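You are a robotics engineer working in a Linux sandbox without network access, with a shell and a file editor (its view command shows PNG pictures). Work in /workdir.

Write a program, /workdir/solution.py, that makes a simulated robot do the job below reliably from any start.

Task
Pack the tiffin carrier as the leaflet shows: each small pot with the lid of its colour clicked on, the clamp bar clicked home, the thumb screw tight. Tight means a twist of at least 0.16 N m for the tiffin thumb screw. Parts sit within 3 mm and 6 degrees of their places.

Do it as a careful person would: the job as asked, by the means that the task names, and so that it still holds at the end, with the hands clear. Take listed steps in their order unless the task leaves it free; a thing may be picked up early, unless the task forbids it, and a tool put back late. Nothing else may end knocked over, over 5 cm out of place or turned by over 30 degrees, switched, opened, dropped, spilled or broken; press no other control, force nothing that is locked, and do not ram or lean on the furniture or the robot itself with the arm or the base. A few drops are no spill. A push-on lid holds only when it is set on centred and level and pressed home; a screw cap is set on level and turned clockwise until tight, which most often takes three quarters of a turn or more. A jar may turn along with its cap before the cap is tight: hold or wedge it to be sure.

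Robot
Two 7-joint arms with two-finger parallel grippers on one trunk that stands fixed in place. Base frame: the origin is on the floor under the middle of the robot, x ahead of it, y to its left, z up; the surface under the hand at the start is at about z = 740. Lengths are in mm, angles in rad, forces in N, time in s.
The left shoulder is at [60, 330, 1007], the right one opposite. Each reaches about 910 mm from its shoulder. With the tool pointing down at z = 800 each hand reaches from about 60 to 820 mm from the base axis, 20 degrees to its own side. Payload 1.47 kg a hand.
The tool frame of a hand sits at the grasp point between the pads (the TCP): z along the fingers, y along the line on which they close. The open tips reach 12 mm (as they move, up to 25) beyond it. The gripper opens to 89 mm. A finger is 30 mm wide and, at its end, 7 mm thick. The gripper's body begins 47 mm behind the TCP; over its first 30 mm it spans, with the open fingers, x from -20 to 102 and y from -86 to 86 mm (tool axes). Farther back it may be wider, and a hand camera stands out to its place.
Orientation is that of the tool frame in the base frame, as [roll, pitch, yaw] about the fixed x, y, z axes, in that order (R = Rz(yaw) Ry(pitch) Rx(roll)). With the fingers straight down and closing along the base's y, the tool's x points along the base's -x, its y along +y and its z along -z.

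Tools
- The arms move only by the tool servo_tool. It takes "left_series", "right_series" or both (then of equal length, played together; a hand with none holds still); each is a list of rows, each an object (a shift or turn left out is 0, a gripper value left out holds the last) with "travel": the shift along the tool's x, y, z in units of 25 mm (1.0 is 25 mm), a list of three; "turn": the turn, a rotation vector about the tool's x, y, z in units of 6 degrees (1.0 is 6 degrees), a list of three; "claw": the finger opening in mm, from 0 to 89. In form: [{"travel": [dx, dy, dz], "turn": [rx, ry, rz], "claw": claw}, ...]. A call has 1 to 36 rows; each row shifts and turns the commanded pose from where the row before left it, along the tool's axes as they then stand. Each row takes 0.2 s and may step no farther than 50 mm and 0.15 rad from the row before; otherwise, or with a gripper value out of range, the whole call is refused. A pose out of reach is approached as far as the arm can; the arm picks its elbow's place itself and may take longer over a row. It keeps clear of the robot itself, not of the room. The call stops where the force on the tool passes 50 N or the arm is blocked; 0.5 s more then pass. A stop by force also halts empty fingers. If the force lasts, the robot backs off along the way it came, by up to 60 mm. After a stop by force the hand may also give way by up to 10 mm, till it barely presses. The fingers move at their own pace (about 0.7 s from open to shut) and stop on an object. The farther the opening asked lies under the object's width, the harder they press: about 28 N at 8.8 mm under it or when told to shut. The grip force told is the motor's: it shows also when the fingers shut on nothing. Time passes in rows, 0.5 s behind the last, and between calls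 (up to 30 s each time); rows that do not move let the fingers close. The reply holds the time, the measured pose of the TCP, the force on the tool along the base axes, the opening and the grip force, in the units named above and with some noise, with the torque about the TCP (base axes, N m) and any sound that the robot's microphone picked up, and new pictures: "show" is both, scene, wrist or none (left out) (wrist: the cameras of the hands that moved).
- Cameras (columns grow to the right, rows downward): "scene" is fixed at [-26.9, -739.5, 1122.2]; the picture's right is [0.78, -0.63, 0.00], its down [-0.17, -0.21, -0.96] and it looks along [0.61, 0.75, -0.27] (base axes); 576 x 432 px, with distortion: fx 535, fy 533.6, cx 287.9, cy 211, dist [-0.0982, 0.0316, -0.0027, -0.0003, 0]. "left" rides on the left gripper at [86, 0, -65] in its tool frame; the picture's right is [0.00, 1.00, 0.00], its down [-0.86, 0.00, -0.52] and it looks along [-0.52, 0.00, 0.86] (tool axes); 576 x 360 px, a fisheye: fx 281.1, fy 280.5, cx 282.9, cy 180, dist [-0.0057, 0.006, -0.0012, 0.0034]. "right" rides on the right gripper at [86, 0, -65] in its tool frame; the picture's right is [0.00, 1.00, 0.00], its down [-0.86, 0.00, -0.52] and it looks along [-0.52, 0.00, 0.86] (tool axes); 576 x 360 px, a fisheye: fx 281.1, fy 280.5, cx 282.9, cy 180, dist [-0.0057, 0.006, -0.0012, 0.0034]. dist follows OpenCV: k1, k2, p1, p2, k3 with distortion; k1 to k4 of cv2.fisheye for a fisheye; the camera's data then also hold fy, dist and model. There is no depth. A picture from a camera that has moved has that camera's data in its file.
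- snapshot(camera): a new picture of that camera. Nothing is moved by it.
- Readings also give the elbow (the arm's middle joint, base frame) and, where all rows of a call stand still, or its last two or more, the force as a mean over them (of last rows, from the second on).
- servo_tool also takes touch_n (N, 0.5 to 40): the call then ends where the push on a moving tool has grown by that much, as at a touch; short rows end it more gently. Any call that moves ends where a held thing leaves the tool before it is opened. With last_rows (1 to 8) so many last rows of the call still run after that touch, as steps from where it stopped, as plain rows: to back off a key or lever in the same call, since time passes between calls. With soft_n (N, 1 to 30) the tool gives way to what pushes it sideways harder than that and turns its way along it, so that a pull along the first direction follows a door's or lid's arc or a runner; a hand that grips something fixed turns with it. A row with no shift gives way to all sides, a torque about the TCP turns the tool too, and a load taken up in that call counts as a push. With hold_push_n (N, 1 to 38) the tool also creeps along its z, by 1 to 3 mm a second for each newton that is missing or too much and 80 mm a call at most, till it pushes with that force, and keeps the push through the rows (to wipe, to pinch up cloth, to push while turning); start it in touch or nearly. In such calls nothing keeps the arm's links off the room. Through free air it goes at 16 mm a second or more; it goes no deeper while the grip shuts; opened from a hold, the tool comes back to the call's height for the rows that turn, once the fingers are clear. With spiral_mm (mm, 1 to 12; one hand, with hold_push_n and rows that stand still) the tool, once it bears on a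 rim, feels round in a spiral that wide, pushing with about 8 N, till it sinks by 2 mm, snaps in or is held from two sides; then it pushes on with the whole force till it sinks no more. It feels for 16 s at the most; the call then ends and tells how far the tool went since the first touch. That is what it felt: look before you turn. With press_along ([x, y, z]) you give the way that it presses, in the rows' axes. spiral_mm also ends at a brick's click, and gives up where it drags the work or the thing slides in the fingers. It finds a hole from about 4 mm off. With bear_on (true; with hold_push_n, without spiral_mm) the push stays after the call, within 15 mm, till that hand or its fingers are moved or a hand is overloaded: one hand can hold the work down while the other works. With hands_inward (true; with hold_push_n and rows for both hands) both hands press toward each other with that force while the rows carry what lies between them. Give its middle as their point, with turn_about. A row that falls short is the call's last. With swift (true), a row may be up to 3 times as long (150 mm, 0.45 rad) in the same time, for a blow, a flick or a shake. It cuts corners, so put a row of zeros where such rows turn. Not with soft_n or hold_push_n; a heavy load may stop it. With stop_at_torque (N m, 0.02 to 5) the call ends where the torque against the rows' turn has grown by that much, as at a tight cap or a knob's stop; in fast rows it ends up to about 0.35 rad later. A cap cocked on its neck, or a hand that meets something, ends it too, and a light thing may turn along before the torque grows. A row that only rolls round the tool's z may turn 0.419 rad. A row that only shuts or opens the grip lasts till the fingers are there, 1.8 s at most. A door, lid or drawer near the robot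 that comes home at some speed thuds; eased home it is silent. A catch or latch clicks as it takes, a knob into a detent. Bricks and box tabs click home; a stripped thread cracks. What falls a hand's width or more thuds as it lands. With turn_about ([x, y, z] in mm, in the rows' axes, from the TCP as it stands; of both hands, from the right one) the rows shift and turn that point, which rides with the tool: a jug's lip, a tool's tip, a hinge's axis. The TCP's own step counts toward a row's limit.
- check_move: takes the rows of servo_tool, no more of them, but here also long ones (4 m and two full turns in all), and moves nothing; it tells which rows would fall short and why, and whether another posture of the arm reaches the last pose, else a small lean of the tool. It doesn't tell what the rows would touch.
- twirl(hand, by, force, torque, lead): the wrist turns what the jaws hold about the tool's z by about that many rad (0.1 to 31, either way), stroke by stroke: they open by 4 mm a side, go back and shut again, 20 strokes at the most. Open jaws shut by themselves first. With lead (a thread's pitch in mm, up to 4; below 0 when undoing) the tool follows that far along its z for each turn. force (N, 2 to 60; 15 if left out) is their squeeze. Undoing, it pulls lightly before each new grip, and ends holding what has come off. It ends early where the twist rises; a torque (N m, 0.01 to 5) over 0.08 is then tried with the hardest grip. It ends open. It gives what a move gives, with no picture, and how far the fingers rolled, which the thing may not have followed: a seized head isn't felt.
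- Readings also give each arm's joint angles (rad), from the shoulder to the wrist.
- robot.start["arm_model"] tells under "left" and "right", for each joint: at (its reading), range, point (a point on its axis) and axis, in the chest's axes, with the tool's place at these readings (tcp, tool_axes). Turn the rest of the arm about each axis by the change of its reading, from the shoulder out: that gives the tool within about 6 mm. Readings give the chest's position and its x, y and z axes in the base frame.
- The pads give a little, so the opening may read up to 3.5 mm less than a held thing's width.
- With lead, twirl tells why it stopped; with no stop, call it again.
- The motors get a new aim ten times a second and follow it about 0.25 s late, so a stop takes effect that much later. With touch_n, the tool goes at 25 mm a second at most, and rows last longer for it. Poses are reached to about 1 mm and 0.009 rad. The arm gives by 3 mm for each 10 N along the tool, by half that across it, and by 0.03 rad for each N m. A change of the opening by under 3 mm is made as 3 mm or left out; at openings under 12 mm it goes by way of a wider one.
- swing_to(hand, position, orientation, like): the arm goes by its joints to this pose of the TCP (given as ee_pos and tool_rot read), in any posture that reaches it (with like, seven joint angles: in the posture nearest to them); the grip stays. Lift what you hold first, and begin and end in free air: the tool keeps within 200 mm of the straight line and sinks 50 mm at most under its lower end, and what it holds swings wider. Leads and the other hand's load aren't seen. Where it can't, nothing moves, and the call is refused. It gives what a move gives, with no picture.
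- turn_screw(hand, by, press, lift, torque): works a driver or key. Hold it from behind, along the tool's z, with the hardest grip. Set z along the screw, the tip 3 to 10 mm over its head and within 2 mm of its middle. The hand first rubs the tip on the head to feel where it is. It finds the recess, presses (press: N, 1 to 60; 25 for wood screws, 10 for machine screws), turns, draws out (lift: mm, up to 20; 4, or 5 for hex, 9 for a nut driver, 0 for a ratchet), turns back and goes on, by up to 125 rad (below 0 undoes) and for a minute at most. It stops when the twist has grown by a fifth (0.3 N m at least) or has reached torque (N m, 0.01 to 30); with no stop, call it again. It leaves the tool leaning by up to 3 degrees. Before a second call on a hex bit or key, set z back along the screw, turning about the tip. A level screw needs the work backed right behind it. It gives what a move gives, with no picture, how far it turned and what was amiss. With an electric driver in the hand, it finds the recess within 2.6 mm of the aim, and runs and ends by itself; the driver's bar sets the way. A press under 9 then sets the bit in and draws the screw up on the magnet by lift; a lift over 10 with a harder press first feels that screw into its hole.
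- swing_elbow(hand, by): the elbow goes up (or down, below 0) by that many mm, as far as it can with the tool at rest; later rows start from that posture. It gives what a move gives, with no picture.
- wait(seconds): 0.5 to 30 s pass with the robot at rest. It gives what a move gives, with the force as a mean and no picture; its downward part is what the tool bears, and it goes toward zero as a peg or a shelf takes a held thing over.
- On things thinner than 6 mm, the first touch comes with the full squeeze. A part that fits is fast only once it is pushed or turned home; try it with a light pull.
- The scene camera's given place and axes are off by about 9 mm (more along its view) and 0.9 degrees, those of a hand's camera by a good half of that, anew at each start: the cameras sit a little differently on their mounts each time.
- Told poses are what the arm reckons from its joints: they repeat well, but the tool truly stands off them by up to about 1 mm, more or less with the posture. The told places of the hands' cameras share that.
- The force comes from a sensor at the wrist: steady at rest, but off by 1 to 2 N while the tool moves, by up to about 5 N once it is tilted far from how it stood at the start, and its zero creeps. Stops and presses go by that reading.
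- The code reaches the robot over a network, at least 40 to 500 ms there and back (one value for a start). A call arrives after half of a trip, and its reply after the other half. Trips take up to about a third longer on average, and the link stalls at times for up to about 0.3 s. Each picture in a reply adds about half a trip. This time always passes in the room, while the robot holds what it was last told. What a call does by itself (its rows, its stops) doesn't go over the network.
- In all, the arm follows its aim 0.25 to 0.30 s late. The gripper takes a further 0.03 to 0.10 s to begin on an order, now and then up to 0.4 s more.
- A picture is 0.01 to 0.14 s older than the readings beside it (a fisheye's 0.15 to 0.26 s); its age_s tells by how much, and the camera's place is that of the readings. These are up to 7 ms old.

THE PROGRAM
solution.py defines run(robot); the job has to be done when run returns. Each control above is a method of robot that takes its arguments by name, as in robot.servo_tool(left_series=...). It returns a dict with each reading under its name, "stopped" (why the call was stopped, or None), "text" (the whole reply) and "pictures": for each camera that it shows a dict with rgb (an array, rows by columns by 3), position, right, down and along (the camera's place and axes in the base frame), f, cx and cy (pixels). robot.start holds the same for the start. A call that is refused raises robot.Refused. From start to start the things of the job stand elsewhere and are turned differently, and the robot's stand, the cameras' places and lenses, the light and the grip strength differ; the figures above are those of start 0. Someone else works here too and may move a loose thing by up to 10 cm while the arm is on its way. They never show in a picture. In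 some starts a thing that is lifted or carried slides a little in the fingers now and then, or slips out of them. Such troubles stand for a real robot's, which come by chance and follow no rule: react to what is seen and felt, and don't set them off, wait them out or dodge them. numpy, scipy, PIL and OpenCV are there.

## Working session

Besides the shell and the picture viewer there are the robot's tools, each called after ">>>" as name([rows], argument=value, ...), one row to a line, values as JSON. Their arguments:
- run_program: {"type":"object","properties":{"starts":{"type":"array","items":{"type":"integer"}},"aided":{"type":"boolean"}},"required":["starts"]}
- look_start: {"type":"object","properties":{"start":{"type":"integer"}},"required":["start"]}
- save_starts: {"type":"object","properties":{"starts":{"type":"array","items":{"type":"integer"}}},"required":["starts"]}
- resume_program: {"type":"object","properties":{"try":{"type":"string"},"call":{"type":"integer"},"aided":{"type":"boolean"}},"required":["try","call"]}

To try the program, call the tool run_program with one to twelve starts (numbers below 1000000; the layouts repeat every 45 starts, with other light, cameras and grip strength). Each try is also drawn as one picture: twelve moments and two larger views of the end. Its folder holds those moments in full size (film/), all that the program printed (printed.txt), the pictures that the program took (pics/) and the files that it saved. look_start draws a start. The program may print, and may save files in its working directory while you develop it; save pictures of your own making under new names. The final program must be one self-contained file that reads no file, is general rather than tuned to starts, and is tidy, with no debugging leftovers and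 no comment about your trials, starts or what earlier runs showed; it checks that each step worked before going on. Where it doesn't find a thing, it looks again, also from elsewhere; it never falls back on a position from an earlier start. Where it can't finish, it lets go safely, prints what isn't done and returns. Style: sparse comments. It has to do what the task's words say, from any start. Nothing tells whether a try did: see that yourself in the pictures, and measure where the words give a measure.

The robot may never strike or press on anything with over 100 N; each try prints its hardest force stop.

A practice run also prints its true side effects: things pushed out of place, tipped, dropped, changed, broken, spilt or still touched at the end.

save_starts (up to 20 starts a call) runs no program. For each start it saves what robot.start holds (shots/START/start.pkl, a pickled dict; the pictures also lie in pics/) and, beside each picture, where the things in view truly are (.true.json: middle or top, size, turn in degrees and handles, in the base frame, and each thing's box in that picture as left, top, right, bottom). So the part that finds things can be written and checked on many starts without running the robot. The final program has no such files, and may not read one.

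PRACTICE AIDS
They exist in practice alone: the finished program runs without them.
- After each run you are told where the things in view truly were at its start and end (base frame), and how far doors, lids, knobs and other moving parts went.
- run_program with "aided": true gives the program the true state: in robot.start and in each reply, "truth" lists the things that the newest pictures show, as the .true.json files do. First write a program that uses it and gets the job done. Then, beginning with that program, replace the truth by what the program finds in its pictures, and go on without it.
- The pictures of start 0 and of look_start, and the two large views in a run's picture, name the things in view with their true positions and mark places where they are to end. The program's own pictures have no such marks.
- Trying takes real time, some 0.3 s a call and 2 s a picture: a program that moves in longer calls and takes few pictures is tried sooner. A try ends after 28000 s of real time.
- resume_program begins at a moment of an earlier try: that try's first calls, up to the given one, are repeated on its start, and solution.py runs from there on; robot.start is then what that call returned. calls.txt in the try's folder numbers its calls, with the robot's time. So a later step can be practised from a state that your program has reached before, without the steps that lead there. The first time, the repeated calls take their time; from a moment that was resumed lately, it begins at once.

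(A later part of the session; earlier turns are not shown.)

```bash
cd /workdir && cat src/m_job.py | head -420
```

```text
# ---------------------------------------------------------------- the job

NUDGES = [(0, 0, 0), (0, 0, 0), (1.3, 0, 0), (-1.3, 0, 0), (0, 1.3, 0), (0, -1.3, 0), (2.6, 0, 0), (-2.6, 0, 0)]


class Hold:
    """A thing's pose in the hand. A round thing's y axis is taken along the line on which the fingers close."""

    def __init__(self, arm, thing):
        self.arm, self.thing, self.width = arm, thing, arm.width
        self.take(thing.p, thing.R)
        grip = self.p - self.R[:, 2] * self.p[2] / self.R[2, 2]
        if isinstance(thing, Tin):
            self.p = self.p - grip + [0, np.sign(grip[1]) * TIN_WALL, 0]
        elif not isinstance(thing, Screw):
            self.p[1] -= grip[1]

    def take(self, p, R):
        if self.thing.round:
            x = unit(np.cross(self.arm.R[:, 1], R[:, 2]))
            R = np.c_[x, np.cross(R[:, 2], x), R[:, 2]]
        self.last = R
        self.p, self.R = self.arm.R.T @ (p - self.arm.p), self.arm.R.T @ R

    @property
    def pose(self):
        return self.arm.p + self.arm.R @ self.p, self.arm.R @ self.R

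    @property
    def gripped(self):
        return self.arm.width > self.width - 1.5

    def hand(self, p, R):
        """The hand's pose that puts the thing at this pose."""
        return p - R @ self.R.T @ self.p, R @ self.R.T

    def level(self, R):
        """The thing's axes, upright, for taking it again the same way round."""
        return spin(bearing((self.last if self.thing.round else R)[:, 0]))

    def height_over(self, level, R):
        """How high the hand has to be for the thing and the fingers to clear a level."""
        points = np.vstack([self.p + self.thing.hull() @ self.R.T, hand_points(round(self.width))])
        return max(level - (points @ R[2]).min(), CRUISE - 5)

    def measure(self, view):
        """Finds the thing in the hand: about as it was gripped, or else wherever it has slid to."""
        thing, (p, R) = self.thing, self.pose
        fit = max((Fit([view], thing.shape, p, R, thing.slid, reaches, view.R) for reaches in ((8, 4, 2.5, 2), (22, 12, 6, 3, 2))),
                  key=lambda fit: fit.score)
        if not self.gripped or fit.score < 0.3:
            raise Trouble(f'the {thing.name} is not seen in the hand')
        kept = Fit([view], thing.shape, p, R, thing.gripped, (5, 2.5, 2), view.R)
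        close = norm(fit.p - p) < 1.8 and norm(fit.R[:, 2] - R[:, 2]) < 1.5 / thing.radius
        if norm(kept.p - p) < 1.6 and (close or kept.score > 0.8 * fit.score):
            fit = kept
        self.take(fit.p, fit.R)

    def mask(self, view):
        p, R = self.pose
        return view.without(p + self.thing.hull() @ R.T)


class Job:
    def __init__(self, robot):
        state = dict(robot.start)
        self.arms = self.left, self.right = Arm(robot, 'left', state), Arm(robot, 'right', state)
        self.scene, self.arm, self.hold, self.refused = Scene(), None, None, robot.Refused

    def park(self):
        if self.arm:
            self.arm.travel(np.array([340, 400 * self.arm.sign, 1060.0]), down(np.pi), claw=89)
        self.arm = None

    def use(self, arm):
        if self.arm is not arm:
            self.park()
        self.arm = arm
        return arm

    def serves(self, arm):
        return arm.spare(at(self.scene.frame.p, 950)) > 20

    def arm_for(self, p):
        """The arm on that side of the carrier, unless only the other one reaches both this place and the carrier."""
        arms = self.arms if p[1] > self.scene.frame.p[1] + 60 else self.arms[::-1]
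        return max(arms, key=lambda arm: (min(arm.spare(p), 15), self.serves(arm)))

    def view_from(self, arm, p, yaw):
        self.use(arm)
        if p[2] >= CRUISE or norm((arm.p - p)[:2]) > 20:
            arm.travel(at(p, max(p[2], CRUISE)), down(yaw), claw=89)
        if p[2] < CRUISE:
            arm.move(arm.within(p), down(yaw))
        return self.scene.unpacked(arm.look()) if self.scene.packed else arm.look()

    # finding things

    def survey(self):
        scene, views = self.scene, []
        for dx in (0, 80, -80):
            for arm, stations in ((self.left, [(450, 200, 270), (540, 280, 180), (450, 300, 90)]),
                                  (self.right, [(450, -100, 90), (520, -180, 180), (430, -180, 270)])):
                views += [self.view_from(arm, np.array([x + dx, y, 1060.0]), rad(yaw)) for x, y, yaw in stations]
            if scene.find_frame(views):
                break
        else:
            raise Trouble('the frame is not found')
        over_frame = [(0, 0, CRUISE, 270), (0, 0, CRUISE, 90)]
        for arm, stations in ((self.right, [(-110, -390, CRUISE, 270), (-70, -390, CRUISE, 180)]
                               + [(-60, -250, 880, yaw) for yaw in (90, 180, 270)] + over_frame),
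                              (self.left, [(-50, 290, 900, yaw) for yaw in (90, 180, 270)] + over_frame)):
            views += [self.view_from(arm, at(scene.frame.p, z) + [dx, dy, 0], rad(yaw)) for dx, dy, z, yaw in stations]
            calibrate(arm, views, [scene.frame], True)
        scene.measure_board(views)
        missing = scene.search(scene.loose, views, scene.board.p, (260, 580))
        flat = [thing for thing in scene.loose if thing not in missing and thing.p[2] == BOARD and scene.inside(thing.p) > 5]
        for arm in (self.right, self.left):
            calibrate(arm, views, [scene.frame] + flat, False)
        scene.measure_frame(views[-2:])
        for thing in missing:
            self.hunt(thing)

    def hunt(self, thing):
        """Looks for a thing around where it was last, then all over the table."""
        scene, views, last = self.scene, [], thing.p
        if last is not None:
            arm = self.arm_for(last)
            for yaw in (180, 180 + 70 * arm.sign, 180 - 70 * arm.sign):
                spot = at(last, CRUISE + 20) + 10 * heading(rad(yaw))
                views.append(self.view_from(arm, spot, bearing(spot - arm.shoulder) + rad(yaw)))
                if not scene.search([thing], views, last, 170):
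                    return
        for dy in (-420, -250, -80, 120, 290, 420):
            arm = self.left if dy > 0 else self.right
            for dx, yaw in ((-90, 180), (40, 180), (-60, 90 * -arm.sign)):
                views.append(self.view_from(arm, at(scene.board.p, CRUISE + 10) + [dx + 50, dy, 0], rad(yaw)))
            if not scene.search([thing], views, scene.board.p + [0, dy, 0], 330, 0.45):
                return
        raise Trouble(f'the {thing.name} is not found')

    # taking and setting down

    def choose_grasp(self, arm, thing, failed):
        scene = self.scene
        blocks = scene.blocks([thing])

        def merit(grasp):
            roll = abs(arm.roll(grasp.p, grasp.R))
            if roll > 2.45:
                return -np.inf
            room = scene.clearance(grasp.p + hand_points(grasp.opening) @ grasp.R.T, blocks)
            tried = sum(angle_between(R, grasp.R) < 0.35 for R in failed)
            return (min(room, 12) + 5 * min(room - 5, 0) + 2 * min(arm.spare(grasp.p), 0) + 12 * grasp.direct
                    - grasp.cost - 1.5 * roll - 1.5 * angle_between(arm.R, grasp.R) - 15 * tried)

        return max(thing.grasps(), key=merit)

    def approach(self, arm, thing, failed):
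        """Comes down over a thing in stages, looking at each; gives the grasp, or None if it must begin anew."""
        scene, views = self.scene, []
        grasp = self.choose_grasp(arm, thing, failed)
        arm.travel(at(grasp.p, CRUISE), down(yaw_of(grasp.R)), claw=grasp.opening)
        for height in (95, 38, None):
            views.append(scene.unpacked(arm.look()))
            if len(views) == 1:
                scene.review(views[0], thing)
            if facing(views[-1:], thing.p, thing.radius):
                if not scene.still_there(thing, views[-1]):
                    if scene.search([thing], views[-1:], thing.p, 130, 0.45, 3):
                        self.hunt(thing)
                    return None
                scene.refine(thing, views[-2:] if scene.inside(thing.p) > 15 else views)
            last, grasp = grasp, self.choose_grasp(arm, thing, failed)
            if norm(grasp.p - last.p) > 20 or angle_between(grasp.R, last.R) > 0.4:
                return None
            if height:
                arm.move(arm.within(grasp.p + UP * height), grasp.R, claw=grasp.opening)
        return grasp

    def close_on(self, thing, p, R, opening):
        """Down to a grasp, grips and lifts; tells whether the thing is in the hand."""
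        arm = self.arm
        arm.move(p + UP * 24, R, step=12, claw=opening)
        if not arm.feel(p, R, 3, 5):
            arm.settle(p, R)
        if norm(arm.p - p) < 2.5:
            arm.grip(thing.squeeze)
            if abs(arm.width - thing.width) < 2.5:
                self.hold = Hold(arm, thing)
                return True
            arm.grip(opening)
        return False

    def take(self, thing):
        """Grips a thing and lifts it; tells whether it can go to its place as it is held."""
        failed = []
        for _ in range(10):
            if thing.p is None:
                self.hunt(thing)
            arm = self.use(self.arm_for(thing.p))
            grasp = self.approach(arm, thing, failed)
            if grasp:
                if self.close_on(thing, grasp.p, grasp.R, grasp.opening):
                    arm.move(arm.p + UP * 25, step=8)
                    return grasp.direct and self.serves(arm)
                failed.append(grasp.R)
        raise Trouble(f'the {thing.name} could not be gripped')

    def fetch(self, thing):
        for _ in range(4):
            if self.take(thing):
                return self.hold
            self.set_aside()
        raise Trouble(f'the {thing.name} could not be gripped the right way')

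    def carry(self, p, R):
        """Over everything, to above where the thing has this pose."""
        hold, arm = self.hold, self.arm
        hand, axes = hold.hand(p, R)
        if max(axes[2, 2], arm.R[2, 2]) > -0.8 and angle_between(axes, arm.R) > 0.3:
            arm.rise(1060)
            arm.move(arm.within(at((arm.p + hand) / 2, 1060)), down(yaw_of(axes)), step=30)
            arm.move(arm.within(at(hand, 1060)), axes, step=30)
        else:
            arm.rise(hold.height_over(OVERHEAD, arm.R))
        arm.move(arm.within(at(hand, hold.height_over(OVERHEAD, axes))), axes, step=30)

    def lower(self, p, R, legs, force, slack):
        """Down onto a place in legs (height, step); tells whether the thing got there."""
        arm = self.arm
        hand, axes = self.hold.hand(p, R)
        for height, step in legs:
            if arm.feel(hand + UP * height, axes, step, force + step / 2) and arm.p[2] > hand[2] + height + 1:
                return False
        for extra in (0, 2):
            arm.feel(hand - UP * 7, axes, 0.7, force + extra)
            if arm.p[2] < hand[2] + slack:
                return arm.p[2] > hand[2] - 4.5
        return False

    def release(self, opening):
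        hold, self.hold = self.hold, None
        hold.thing.p, hold.thing.R = hold.pose
        self.arm.grip(opening)

    def set_aside(self):
        """Sets what the hand holds on a free spot of the board, so that it can be taken afresh."""
        hold, arm, scene = self.hold, self.arm, self.scene
        thing, here = hold.thing, hold.pose[0]
        blocks = scene.blocks([thing])
        taker = max((arm, *self.arms), key=self.serves)
        spots = (scene.board.p + ground(np.zeros(3), BOARD_HALF - 45)[::8, ::8] @ scene.board.R.T).reshape(-1, 3)
        room = (norm(spots[:, None, :2] - blocks[:, :2], axis=2) - blocks[:, 3]).min(1) - thing.radius
        apart = norm(spots - scene.frame.p, axis=1) - thing.radius
        reach = [min(arm.spare(at(spot, CRUISE)), taker.spare(at(spot, CRUISE)), 0) for spot in spots]
        merit = np.minimum(room, 45) + np.minimum(apart, 150) / 2 - norm(spots - here, axis=1) / 30 + reach

        def ease(offer):
            p, R = offer
            hand, axes = hold.hand(p, R)
            room = scene.clearance(hand + hand_points(thing.width + 12) @ axes.T, blocks)
            return min(room, 10) - 3 * abs(abs(arm.roll(hand, axes)) - np.pi / 2) - 20 * axes[2, 2]

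        p, R = max(((spot + UP * thing.rest, R) for spot in spots[np.argsort(-merit)[:5]] for R in thing.rests()), key=ease)
        self.carry(p, R)
        arm.move(*hold.hand(p + UP * 70, R))
        self.lower(p, R, [(10, 3)], 3, 6)
        self.release(hold.width + 12)
        thing.p, thing.R = at(thing.p, p[2]), R
        arm.move(arm.p + UP * 45, step=10)

    def put(self, place, legs, force=2.0, slack=2.5):
        """Brings what the hand holds to its place in the carrier, looking at both before it goes down."""
        hold, arm = self.hold, self.arm
        for nudge in NUDGES:
            self.carry(*place())
            view = arm.look()
            hold.measure(view)
            if self.scene.follow_carrier([hold.mask(view)]):
                (p, R), arm.snapped = place(), False
                if self.lower(p + R @ nudge, R, legs, force, slack):
                    return
        raise Trouble(f'the {hold.thing.name} does not go into its place')

    def pack(self, thing, put, check):
        """Puts a thing in and looks at it; one that sits badly is gripped again as before and put in anew."""
        for _ in range(3):
            hold, arm = self.hold, self.arm
            put()
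            if check():
                self.scene.pack(thing)
                return
            hand, axes = hold.hand(thing.p, hold.level(thing.R))
            arm.travel(at(hand, CRUISE), axes, claw=thing.opening)
            if not self.close_on(thing, hand, axes, thing.opening):
                break
            arm.move(arm.p + UP * 25, step=4)
        raise Trouble(f'the {thing.name} does not sit in its place')

    def look_in(self, yaw=np.pi, height=995):
        """A view into the top of the carrier, which is measured again."""
        arm = self.arm
        arm.rise(height, 12)
        arm.move(arm.within(at(self.scene.frame.p + 40 * heading(yaw), height)), down(yaw), claw=70)
        return arm.look()

    def touch(self, p, R):
        """Sets the shut finger tips on a point from above; gives the height at which they met it."""
        arm = self.arm
        arm.rise(p[2] + tip_depth(0) + 10, 8)
        arm.grip(0)
        arm.move(p + UP * (tip_depth(0) + 7), R)
        arm.feel(p + UP * (tip_depth(0) - 6), R, 1, 2)
        return arm.p[2] - tip_depth(0)

    def click(self, p, R):
        """Presses on a point harder and harder till a snap is heard."""
        arm, rest = self.arm, self.arm.force
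        self.touch(p, R)
        for force in (12, 16, 20, 25, 30, 35, 38):
            arm.push(force, rest)
            if arm.snapped:
                break
        arm.move(arm.p + UP * 15, step=5)
        return arm.snapped

    # the leaflet's steps

    def nested(self, thing, level, free):
        """Whether a tin or the lid lies level and all the way down in the one below."""
        scene = self.scene
        views = [self.look_in(np.pi + rad(angle) * self.arm.sign, CRUISE) for angle in (-60, 0)]
        flat = thing.fit(views, at(thing.p, level), align(thing.R[:, 2], UP) @ thing.R, reaches=(6, 3, 2))
        if flat.score < 0.4:
            raise Trouble(f'the {thing.name} is not seen in the frame')
        fit = thing.fit(views, flat.p, flat.R, free, (3, 2, 2))
        seated = fit.p[2] + TIN_RADIUS * norm(fit.R[:2, 2]) < level + 2.6
        thing.take(flat if seated else fit)
        scene.measure_frame(views)
        return seated

    def stack(self, tin):
        scene, frame = self.scene, self.scene.frame
        hold, arm = self.fetch(tin), self.arm
        level = BOARD + BASE_HEIGHT if scene.top is frame else scene.top.p[2] + TIN_PITCH

        def effort(R):
            hand, axes = hold.hand(at(frame.p, OVERHEAD), frame.R @ R)
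            return max(abs(arm.roll(hand, axes)), 2.2) * 1000 - arm.spare(hand)

        half_turn = min((np.eye(3), spin(np.pi)), key=effort)

        def put():
            legs = [(964 - level, 3), (952 - level, 1), (9, 3)]
            self.put(lambda: (at((frame.p + scene.top.p) / 2, level), frame.R @ half_turn), legs, 3, 2)
            self.release(tin.opening)

        self.pack(tin, put, lambda: self.nested(tin, level, 'xyzabc'))

    def outward(self, angle):
        """From the divided tin's middle to a compartment; angle 0 is the one nearest to the robot."""
        way = self.scene.tins[-1].R[:, 1]
        return spin(angle) @ (-np.sign(way[0]) * way)

    def compartment(self, angle, radius=COMPARTMENT):
        return self.scene.tins[-1].p + UP * TIN_FLOOR + radius * self.outward(angle)

    def in_compartment(self, thing, shape, angle):
        view = self.look_in()
        self.scene.follow_carrier([view])
        fit = Fit([view], shape, thing.p * (1 - UP) + UP * self.compartment(angle)[2], None, 'xy', (6, 3, 2))
        if fit.score < 0.35:
            raise Trouble(f'the {thing.name} is not seen in its place')
        thing.take(fit)
        return norm(fit.p - self.compartment(angle)) < 2

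    def set_pot(self, pot, angle):
        pot.offset = -6 * np.cos(angle)
        self.fetch(pot)

        def put():
            self.put(lambda: (self.compartment(angle), spin(bearing(self.outward(0)))), [(47, 3), (4, 2)])
            self.release(pot.opening)

        self.pack(pot, put, lambda: self.in_compartment(pot, pot_rim, angle))

    def close_pot(self, cap, pot, angle):
        cap.offset = -5 * np.cos(angle)
        self.fetch(cap)

        def put():
            self.put(lambda: (pot.p + UP * CAP_SEAT, spin(bearing(self.outward(0)))), [(31, 3), (11, 2)])
            self.release(cap.opening)

        def check():
            clicked = self.click(at(cap.p, pot.p[2] + CAP_SEAT + cap.height), down(bearing(self.outward(0))))
            cap.take(cap.fit([self.look_in()], pot.p + UP * CAP_SEAT, reaches=(6, 3, 2)))
            return clicked

        self.pack(cap, put, check)

    def set_laddoo(self, laddoo, angle):
        self.fetch(laddoo)
        arm, outward = self.arm, bearing(self.outward(angle))
        R = spin(min((outward, outward + np.pi), key=lambda yaw: abs(arm.roll(self.compartment(angle), down(yaw)))))

        def put():
            beyond = (R @ self.hold.R.T @ self.hold.p) @ self.outward(angle)
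            self.put(lambda: (self.compartment(angle, np.clip(34 + beyond, 32, 34.5)), R), [(50, 3), (4, 2)])
            self.release(laddoo.opening)

        self.pack(laddoo, put, lambda: self.in_compartment(laddoo, laddoo_shape, angle))

    def set_lid(self, lid):
        frame, tin = self.scene.frame, self.scene.tins[-1]
        level = tin.p[2] + TIN_PITCH
        self.fetch(lid)
```

```bash
cd /workdir && cat src/m_job.py | tail -n +421
```

```text
        def put():
            self.put(lambda: (at((frame.p + 2 * tin.p) / 3, level), spin(np.pi)), [(46, 3), (33, 1), (9, 3)], 2, 2.8)
            self.arm.push(6, self.arm.force)
            self.release(lid.opening)

        self.pack(lid, put, lambda: self.nested(lid, level, 'xyzab'))

    def clamp(self, bar):
        frame = self.scene.frame
        hold, arm = self.fetch(bar), self.arm
        half_turn = min((np.eye(3), spin(np.pi)), key=lambda R: abs(arm.roll(*hold.hand(frame.p, frame.R @ R))))

        def put():
            self.put(lambda: (frame.p + UP * (BAR_SEAT + 1), frame.R @ half_turn), [(14, 3), (5, 1)], 3)
            self.release(bar.opening)

        def check():
            clicked = self.click(at(bar.p, BOARD + BAR_SEAT + bar.height), down(yaw_of(arm.R)))
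            views = [self.look_in(yaw_of(arm.R), 1035)]
            bar.take(bar.fit(views, frame.p + UP * BAR_SEAT, frame.R @ half_turn))
            return clicked

        self.pack(bar, put, check)

    def screw_in_bar(self, screw):
        arm, bar = self.arm, self.scene.bar
        arm.travel(at(bar.p, 1050), down(bearing(bar.p - arm.shoulder) + np.pi), claw=50)
        view = arm.look()
        self.scene.follow_carrier([view])
        fit = Fit([view], screw_head, at(bar.p, screw.p[2]))
        if fit.score < 0.4 or norm((fit.p - bar.p)[:2]) > 4:
            raise Trouble(f'the {screw.name} is not seen in the bar')
        screw.take(fit)

    def start_screw(self, screw):
        """Drops the screw into the bar's hole with a level hand."""
        bar = self.scene.bar
        self.fetch(screw)
        arm = self.arm
        yaw = bearing(bar.p - arm.shoulder) - rad(60) * arm.sign + np.pi
        self.put(lambda: (bar.p + UP * SCREW_LOOSE, spin(yaw)), [(16, 3)], 3, 5)
        self.release(45)
        screw.p = bar.p + UP * SCREW_LOOSE
        arm.move(arm.p + UP * 50, step=15)
        arm.move(arm.within(at(arm.p, 1075)), down(yaw))
        arm.call('swing_elbow', hand=arm.side, by=300)
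        self.screw_in_bar(screw)
        self.scene.pack(screw)

    def tighten(self, screw):
        arm, lowest = self.arm, self.scene.bar.p[2] + SCREW_TIGHT
        self.screw_in_bar(screw)
        arm.settle(screw.p + UP * 36, arm.R)
        arm.feel(screw.p + UP * 18, arm.R, 3, 4)
        for calls in range(1, 5):
            stopped = arm.call('twirl', hand=arm.side, by=18, force=15, torque=0.21, lead=1.25)['stopped']
            if stopped:
                break
            arm.move(at(screw.p, max(screw.p[2] - 3.5 * calls, lowest) + 18), down(yaw_of(arm.R)))
        screw.p = at(screw.p, self.touch(at(screw.p, lowest + 11), down(yaw_of(arm.R))) - 7)
        arm.rise(1040, 10)
        if 'twist' not in (stopped or '') or screw.p[2] > lowest + 3:
            raise Trouble(f'the {screw.name} is not tight')

    def steps(self):
        scene, sides = self.scene, (0, np.pi)
        steps = [('the frame found', self.survey, ())]
        steps += [(f'the {tin.name} in the frame', self.stack, (tin,)) for tin in scene.tins]
        steps += [(f'the {pot.name} in its place', self.set_pot, (pot, side)) for pot, side in zip(scene.pots, sides)]
        steps += [(f'the {cap.name} clicked on', self.close_pot, (cap, pot, side))
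                  for cap, pot, side in zip(scene.caps, scene.pots, sides)]
        steps += [(f'the {laddoo.name} in its place', self.set_laddoo, (laddoo, side + np.pi / 2))
                  for laddoo, side in zip(scene.laddoos, sides)]
        return steps + [('the lid on', self.set_lid, (scene.lid,)),
                        ('the clamp bar clicked home', self.clamp, (scene.bar,)),
                        ('the thumb screw in the bar', self.start_screw, (scene.screw,)),
                        ('the thumb screw tight', self.tighten, (scene.screw,))]

    def free_hand(self):
        """Sets down what the hand still holds; what it has lost will be looked for below it."""
        hold, arm = self.hold, self.arm
        if hold and hold.gripped:
            self.set_aside()
        elif hold:
            hold.thing.p, self.hold = at(hold.pose[0], BOARD), None
        if arm:
            arm.rise(CRUISE, 12)

    def attempt(self, step, args, tries=4):
        for _ in range(tries):
            try:
                self.free_hand()
                step(*args)
                return True
            except (Trouble, self.refused) as trouble:
                print('Trouble:', trouble)
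        return False


def run(robot):
    job = Job(robot)
    steps = job.steps()
    for done, (_, step, args) in enumerate(steps):
        if not job.attempt(step, args):
            print('Not done:', '; '.join(words for words, _, _ in steps[done:]))
            break
    job.attempt(job.park, ())
```

```bash
cd /workdir && cat src/d_view.py src/e_shapes.py src/f_maps.py
```

```text
# ---------------------------------------------------------------- pictures

CAMERA_AT = np.array([86.3, 0.0, -64.2])
CAMERA_AXES = np.array([[0, 1, 0], [-0.856, 0, -0.517], [-0.517, 0, 0.856]]).T
OPPONENT = np.array([[0.58, 0.58, 0.58], [1.4, -1.4, 0], [0.8, 0.8, -1.6]], np.float32).T
# Tints are log(R/G), log(G/B), balanced on the board's wood. Colours: least and most hue, least saturation.
WOOD = np.array([0.19, 0.2])
COLOURS = {'red': (-45, 25, 0.2), 'orange': (48, 65.5, 0.55), 'yellow': (66, 100, 0.42), 'green': (105, 180, 0.24)}


def sample(image, pixels):
    flat = np.asarray(pixels, np.float32).reshape(pixels.shape[0], -1, 2)
    values = cv2.remap(image, flat[..., 0], flat[..., 1], cv2.INTER_LINEAR, borderValue=0)
    return values.reshape(pixels.shape[:-1] + image.shape[2:])


class View:
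    """A hand camera's picture; its place follows from the tool's pose and the arm's mount estimate."""

    def __init__(self, picture, arm):
        self.arm, self.p, self.width = arm, arm.p, arm.width
        self.rgb = cv2.GaussianBlur(picture['rgb'].astype(np.float32), (0, 0), 0.6)
        self.colour = self.rgb @ OPPONENT
        self.tint, self.paints = -np.diff(np.log(self.rgb + 8), axis=2), {}
        told = np.array([picture[k] for k in ('right', 'down', 'along')]).T
        self.told_axes = Rotation.from_matrix(told).as_matrix()
        self.R = Rotation.from_matrix(told @ CAMERA_AXES.T).as_matrix()
        self.focal = np.array([picture['f'], picture.get('fy', picture['f'])])
        self.middle = np.array([picture['cx'], picture['cy']])
        self.dist = np.r_[np.array(picture['dist'], float)[:4][::-1], 1.0]
        self.clear = self.clear_pixels()

    @property
    def eye(self):
        return self.p + self.R @ (CAMERA_AT + self.arm.mount[3:6])

    @property
    def axes(self):
        return self.told_axes @ turn(self.arm.mount[:3])

    def project(self, points):
        d = (np.asarray(points, float) - self.eye) @ self.axes
        r = np.hypot(d[..., 0], d[..., 1]) + 1e-9
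        angle = np.arctan2(r, d[..., 2])
        stretch = angle * np.polyval(self.dist, np.minimum(angle, 1.3) ** 2) / r * (1 + self.arm.mount[6])
        return d[..., :2] * stretch[..., None] * self.focal + self.middle

    def read(self, layer, points):
        """The layer's values at these points, and how well each point is seen."""
        pixels = self.project(points)
        weight = (sample(self.clear, pixels) > 0.99) * np.clip((620 - norm(points - self.eye, axis=-1)) / 250, 0, 1)
        return sample(layer, pixels), weight.astype(np.float32)

    def painted(self, colour):
        if colour not in self.paints:
            least, most, saturation = COLOURS[colour]
            u, v = np.moveaxis(self.tint - self.arm.wood + WOOD, 2, 0)
            hue = np.degrees(np.arctan2(v, u))
            share = (hue > least) * (hue < most) * np.clip((np.hypot(u, v) - saturation) / 0.12 + 0.5, 0, 1)
            self.paints[colour] = share.astype(np.float32)
        return self.paints[colour]

    def blank(self, mask, points):
        points = points[(points - self.eye) @ self.axes[:, 2] > 0.1 * norm(points - self.eye, axis=1)]
        if len(points) > 2:
            cv2.fillConvexPoly(mask, cv2.convexHull(self.project(points).astype(np.int32)), 0)

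    def without(self, points):
        """This view with the body that spans these points masked out."""
        view = copy.copy(self)
        view.clear = self.clear.copy()
        self.blank(view.clear, points)
        return view

    def clear_pixels(self):
        """Where the picture shows the room rather than the fingers or the lens's dark corners."""
        rows, columns = self.rgb.shape[:2]
        clear = np.zeros((rows, columns), np.uint8)
        cv2.circle(clear, tuple(self.middle.astype(int).tolist()), 280, 1, -1)
        clear[[0, 1, -2, -1]] = clear[:, [0, 1, -2, -1]] = 0
        half, tip = self.width / 2, tip_depth(self.width)
        margin = 1.0 if self.arm.mount.any() else 5.0
        for side in (-1, 1):
            pad = [(x * (15 + margin), side * (half + y), tip + z) for x in (-1, 1)
                   for y, z in ((-margin, margin), (7 + margin, margin), (-margin, -40), (12 + margin, -40))]
            link = [(x * (16 + margin), side * y, z) for x in (-1, 1)
                    for y, z in ((half, tip - 38), (half + 32, tip - 38), (half + 40, tip - 52), (0, -55), (50, -75))]
            for part in (pad, link):
                self.blank(clear, self.p + np.array(part) @ self.R.T)
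        return clear.astype(np.float32)

    def seek(self, points, tangents, kind, reach):
        """The edge nearest to each point of a curve: its pixel, the curve's normal and the edge's strength."""
        pixels = self.project(points)
        along = self.project(points + tangents * 0.1) - pixels
        along /= norm(along, axis=1, keepdims=True) + 1e-9
        normal = along[:, ::-1] * [1, -1]
        zoom = np.ones(len(points))
        if kind == 'ridge':
            zoom = np.clip(0.8 * self.focal[0] / norm(points - self.eye, axis=1), 1, 2.5)
        offsets = np.arange(-reach - 2, reach + 2.1, 0.5)
        grid = pixels[:, None] + (normal * zoom[:, None])[:, None] * offsets[:, None]
        profile = sum(sample(self.colour, grid + along[:, None] * k) for k in (-1, 0, 1)) / 3
        if kind == 'ridge':
            light = profile[..., 0]
            response = light[:, 4:-4] - 0.7 * np.maximum(light[:, :-8], light[:, 8:]) \
                - 0.3 * np.minimum(light[:, :-8], light[:, 8:])
        else:
            change = profile[:, 5:-3] - profile[:, 3:-5]
            response = norm(change * ([0.3, 1, 1] if kind == 'hue' else [1, 1, 1]), axis=2)
        offsets = offsets[4:-4]
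        peaks = (response[:, 1:-1] >= response[:, :-2]) & (response[:, 1:-1] > response[:, 2:])
        merit = response[:, 1:-1] * peaks * np.exp(-0.7 * (offsets[1:-1] / reach) ** 2)
        best, row = merit.argmax(1) + 1, np.arange(len(points))
        low, top, high = (response[row, best + k] for k in (-1, 0, 1))
        shift = offsets[best] + 0.25 * np.clip((high - low) / np.maximum(2 * top - low - high, 1e-6), -1, 1)
        found = pixels + normal * (shift * zoom)[:, None]
        seen = sample(self.clear, np.stack([pixels, found], 1)).min(1) > 0.99
        strength = np.where(merit.max(1) > 0, np.clip(top / 12, 0, 1), 0)
        return found[seen], normal[seen], strength[seen], seen


# ---------------------------------------------------------------- outlines
# A shape gives its visible curves (points, tangents, kind of edge) for an eye in the thing's own frame.

def arc(radius, z, kind, middle=0.0, half=np.pi, spacing=2.5):
    angles = middle + np.linspace(-half, half, int(max(6, 2 * half * radius / spacing)), endpoint=False)
    cos, sin = np.cos(angles), np.sin(angles)
    return np.c_[radius * cos, radius * sin, np.full(len(cos), z)], np.c_[-sin, cos, 0 * cos], kind


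def line(a, b, kind='step', spacing=2.5):
    a, b = np.array(a, float), np.array(b, float)
    s = np.linspace(0.1, 0.9, int(max(2, norm(b - a) / spacing)))[:, None]
    return a + (b - a) * s, np.tile(unit(b - a), (len(s), 1)), kind


def drum(eye, radius, bottom, top, kind, crease=False):
    """The silhouette of a cylinder."""
    towards, half = bearing(eye), np.arccos(min(1, radius / max(norm(eye[:2]), 1e-6)))
    spacing = min(2.5, radius / 10)
    curves = [arc(radius, z, kind, towards + np.pi, np.pi - half, spacing) for z, faces in
              ((top, eye[2] > top), (bottom, eye[2] < bottom)) if faces]
    if half > 0.1:
        curves += [arc(radius, z, kind, towards, half, spacing) for z, faces in
                   ((top, eye[2] > top), (bottom, eye[2] < bottom)) if crease or not faces]
        curves += [line(at(radius * heading(towards + a), bottom), at(radius * heading(towards + a), top), kind, spacing)
                   for a in (-half, half)]
    return curves


def residuals(marks, R, p):
    return np.concatenate([((view.project(p + points @ R.T) - found) * normal).sum(1) * weight
                           for view, points, found, normal, weight in marks])


def adjust(misfit, x, scale, stiffness):
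    """One robust least-squares step from x, each unknown drawn to zero by its stiffness."""
    error = misfit(x)
    J = np.stack([(misfit(x + 0.05 * nudge) - error) / 0.05 for nudge in np.eye(len(x))], 1)
    step = np.zeros(len(x))
    for _ in range(12):
        weighted = J.T / (1 + ((error + J @ step) / scale) ** 2)
        step = -np.linalg.solve(weighted @ J + stiffness * np.eye(len(x)), weighted @ error + stiffness * x)
    return x + step


class Fit:
    """A shape's pose, fitted to the edges in some views. It may shift along x, y, z and turn about them: a, b, c."""

    def __init__(self, views, shape, p, R=None, free='xy', reaches=(8, 4, 2.5, 2), axes=np.eye(3)):
        self.p, self.R, self.axes = np.array(p, float), np.eye(3) if R is None else R, axes
        self.score, self.count, self.marks = 0.0, 0, []
        index = ['xyzabc'.index(letter) for letter in free]
        for reach in reaches:
            self.marks = self.gather(views, shape, reach)
            self.count = sum(len(mark[1]) for mark in self.marks)
            if self.count < 12:
                self.score = 0.0
                return
            x = adjust(lambda x: residuals(self.marks, *self.moved(index, x)), np.zeros(len(index)), reach / 4, 0.02)
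            self.R, self.p = self.moved(index, x)
            weight = np.concatenate([mark[4] for mark in self.marks])
            self.score = np.mean(weight * (np.abs(residuals(self.marks, self.R, self.p)) < 0.9 * weight))

    def doubted(self):
        """Marks the fit down, so that one with fewer freedoms wins where it does about as well."""
        self.score -= 0.06
        return self

    def moved(self, index, x):
        change = np.zeros(6)
        change[index] = x
        return turn(self.axes @ change[3:] / 50) @ self.R, self.p + self.axes @ change[:3]

    def gather(self, views, shape, reach):
        marks = []
        for view in views:
            curves, own = shape(self.R.T @ (view.eye - self.p)), []
            for kind in sorted({curve[2] for curve in curves}):
                points, tangents = (np.vstack([curve[k] for curve in curves if curve[2] == kind]) for k in (0, 1))
                found, normal, weight, seen = view.seek(self.p + points @ self.R.T, tangents @ self.R.T, kind, reach)
                own.append((points[seen], found, normal, weight))
            marks.append((view, *map(np.concatenate, zip(*own))))
        return [mark for mark in marks if len(mark[1])]


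def tin_rim(eye):
    return [arc(TIN_RADIUS, TIN_HEIGHT, 'ridge')]


def tin_lugs(eye):
    curves = []
    for end in (-1, 1):
        slope = -end * unit(eye - [end * 65, 0, LUG_TOP])[[0, 2]]
        start = 60.5 + (TIN_HEIGHT - LUG_TOP + 1) * max(0, slope[0] / abs(slope[1]))
        if start < 67:
            curves += [line([end * start, y, LUG_TOP], [end * 71, y, LUG_TOP], 'ridge', 0.7) for y in (-10.8, 10.8)]
    return curves


def tin_shape(eye):
    return tin_rim(eye) + tin_lugs(eye)


def frame_shape(level=0.0):
    """The frame's outline above this height; the uprights stand on its x axis."""
    def shape(eye):
        curves = [] if level else [arc(58, BASE_HEIGHT, 'step')]
        for end in (-1, 1):
            corners = np.array([[end * x, y, 0] for x in (61.3, 64.3) for y in (-7.5, 7.5)])
            angles = [wrap(bearing(corner - eye) - bearing(corners.mean(0) - eye)) for corner in corners]
            for corner in corners[[np.argmin(angles), np.argmax(angles)]]:
                curves.append(line(at(corner, level + 5), at(corner, 198), 'step', 2.5 if not level else 1.5))
            curves.append(line([end * 62.8, -4.5, FRAME_HEIGHT], [end * 62.8, 4.5, FRAME_HEIGHT], 'ridge', 0.7))
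        return curves
    return shape


def pot_shape(eye):
    return drum(eye, 16.9, 1.7, 24.1, 'hue') + [arc(16.2, 24, 'ridge', bearing(eye), 1.3, 1.2)]


def pot_rim(eye):
    return [arc(16.2, 24, 'ridge', spacing=1.2)]


def cap_shape(eye):
    return drum(eye, 19.6, 0.8, 11.6, 'hue')


def laddoo_shape(eye):
    middle = np.array([0, 0, 15.3])
    distance = norm(eye - middle)
    points, tangents, kind = arc(16.8 * np.sqrt(1 - (16.8 / distance) ** 2), 16.8 ** 2 / distance, 'hue', spacing=1.5)
    R = align(UP, unit(eye - middle))
    return [(middle + points @ R.T, tangents @ R.T, kind)]


def lid_shape(eye):
    return [arc(58.6, 7.2, 'step')] + drum(eye, 11.2, 10.5, 25.3, 'step')


def bar_shape(eye):
    curves = [arc(5.1, 16, 'step', spacing=1), arc(11, 16, 'step', bearing(eye) + np.pi, 1.2, 1)]
    for end in (-1, 1):
        curves += [line([end * x, -y, 12], [end * x, y, 12], spacing=1) for x, y in ((68.5, 11.8), (65.4, 8.6), (60.3, 8.6))]
        for side in (-1, 1):
            curves += [line([end * a, side * y, 12], [end * b, side * y, 12], spacing=1.5)
                       for a, b, y in ((12, 57, 8.6), (56, 68.5, 11.8))]
    return curves


def screw_shape(eye):
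    """Origin in the middle of the head, z away from the shank."""
    curves = screw_head(eye)
    for points, tangents, kind in drum(eye, 3.9, -30.5, -12, 'hue'):
        through = points + (eye - points) * ((-7 - points[:, 2]) / (eye[2] - points[:, 2] + 1e-6))[:, None]
        seen = (points[:, 2] < -12.5) & ((eye[2] < -7) | (norm(through[:, :2], axis=1) > 16))
        if seen.any():
            curves.append((points[seen], tangents[seen], kind))
    return curves


def screw_head(eye):
    return drum(eye, 14.45, -6.7, 6.7, 'hue')


def board_shape(eye):
    corners = [np.r_[BOARD_HALF * signs, 0] for signs in ((1, 1), (1, -1), (-1, -1), (-1, 1))]
    return [line(a, b, 'hue', 8) for a, b in zip(corners, corners[1:] + corners[:1])]


# ---------------------------------------------------------------- maps of where a thing may lie

CELL = 2.0


def ground(middle, half):
    x, y = (m + np.arange(-h, h + 1, CELL) for m, h in zip(middle[:2], np.broadcast_to(half, 2)))
    return np.stack(np.broadcast_arrays(x[:, None], y[None], middle[2]), -1)


def correlate(image, kernel):
    return cv2.filter2D(image.astype(np.float32), -1, kernel.astype(np.float32), borderType=cv2.BORDER_CONSTANT)


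def edge_maps(views, points, curves, yaws=(0.0,)):
    """How well the edges, seen from above, follow a flat outline laid at each point, for each yaw."""
    outline, tangents = (np.vstack([curve[k] for curve in curves]) for k in (0, 1))
    layers = 0
    for view in views:
        image, weight = view.read(view.colour, points + UP * outline[:, 2].mean())
        weight = cv2.erode(weight, np.ones((3, 3)))
        along_x, along_y = np.gradient(image, axis=(0, 1))
        edge = ((along_x + 1j * along_y) ** 2).sum(-1)
        edge *= weight / (np.abs(edge) + 60)
        layers = layers + np.dstack([edge.real, edge.imag, weight])
    layers = cv2.GaussianBlur(layers, (0, 0), 1.0)
    size, maps = int(norm(outline[:, :2], axis=1).max() / CELL) + 1, []
    for yaw in yaws:
        cells = np.round((outline @ spin(yaw).T)[:, :2] / CELL).astype(int) + size
        angle = 2 * (bearing(tangents.T) + yaw)
        kernel = np.zeros((2 * size + 1, 2 * size + 1, 3))
        np.add.at(kernel, tuple(cells.T), np.c_[-np.cos(angle), -np.sin(angle), np.ones(len(angle))] / len(angle))
        real, imaginary, weight = (correlate(layers[..., k], kernel[..., k]) for k in range(3))
        maps.append((real + imaginary) / (weight + 0.3))
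    return np.array(maps)


def colour_map(views, points, colour, radius, levels):
    """How much of a stack of discs at each point has this colour."""
    disc = norm(ground(np.zeros(3), 20), axis=-1) <= radius
    votes = weights = 0
    for view in views:
        layer = view.painted(colour)
        for level in levels:
            image, weight = view.read(layer, points + UP * level)
            votes, weights = votes + image * weight, weights + weight
    return correlate(votes, disc) / (correlate(weights, disc) + 0.2 * disc.sum() * len(levels))


def peaks(score, points, apart, count, least):
    score = score.copy()
    for _ in range(count):
        best = np.unravel_index(score.argmax(), score.shape)
        if score[best] < least:
            return
        yield best
        score[norm(points - points[best], axis=-1) < apart] = 0


def average(views, layers, points):
    """The weighted mean over the views of a layer along the last axis but one of the points."""
    values, weights = zip(*(view.read(layer, points) for view, layer in zip(views, layers)))
    return (np.array(values) * weights).sum((0, -1)) / (np.sum(weights, (0, -1)) + 1e-3)


def ridges(views, points, across):
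    """How much brighter each row of points is than what lies beside it."""
    light = [view.colour[..., 0] for view in views]
    on, left, right = (average(views, light, points + k * across) for k in (0, -1, 1))
    return (on - (left + right) / 2) / (np.median(on) + 10)
```

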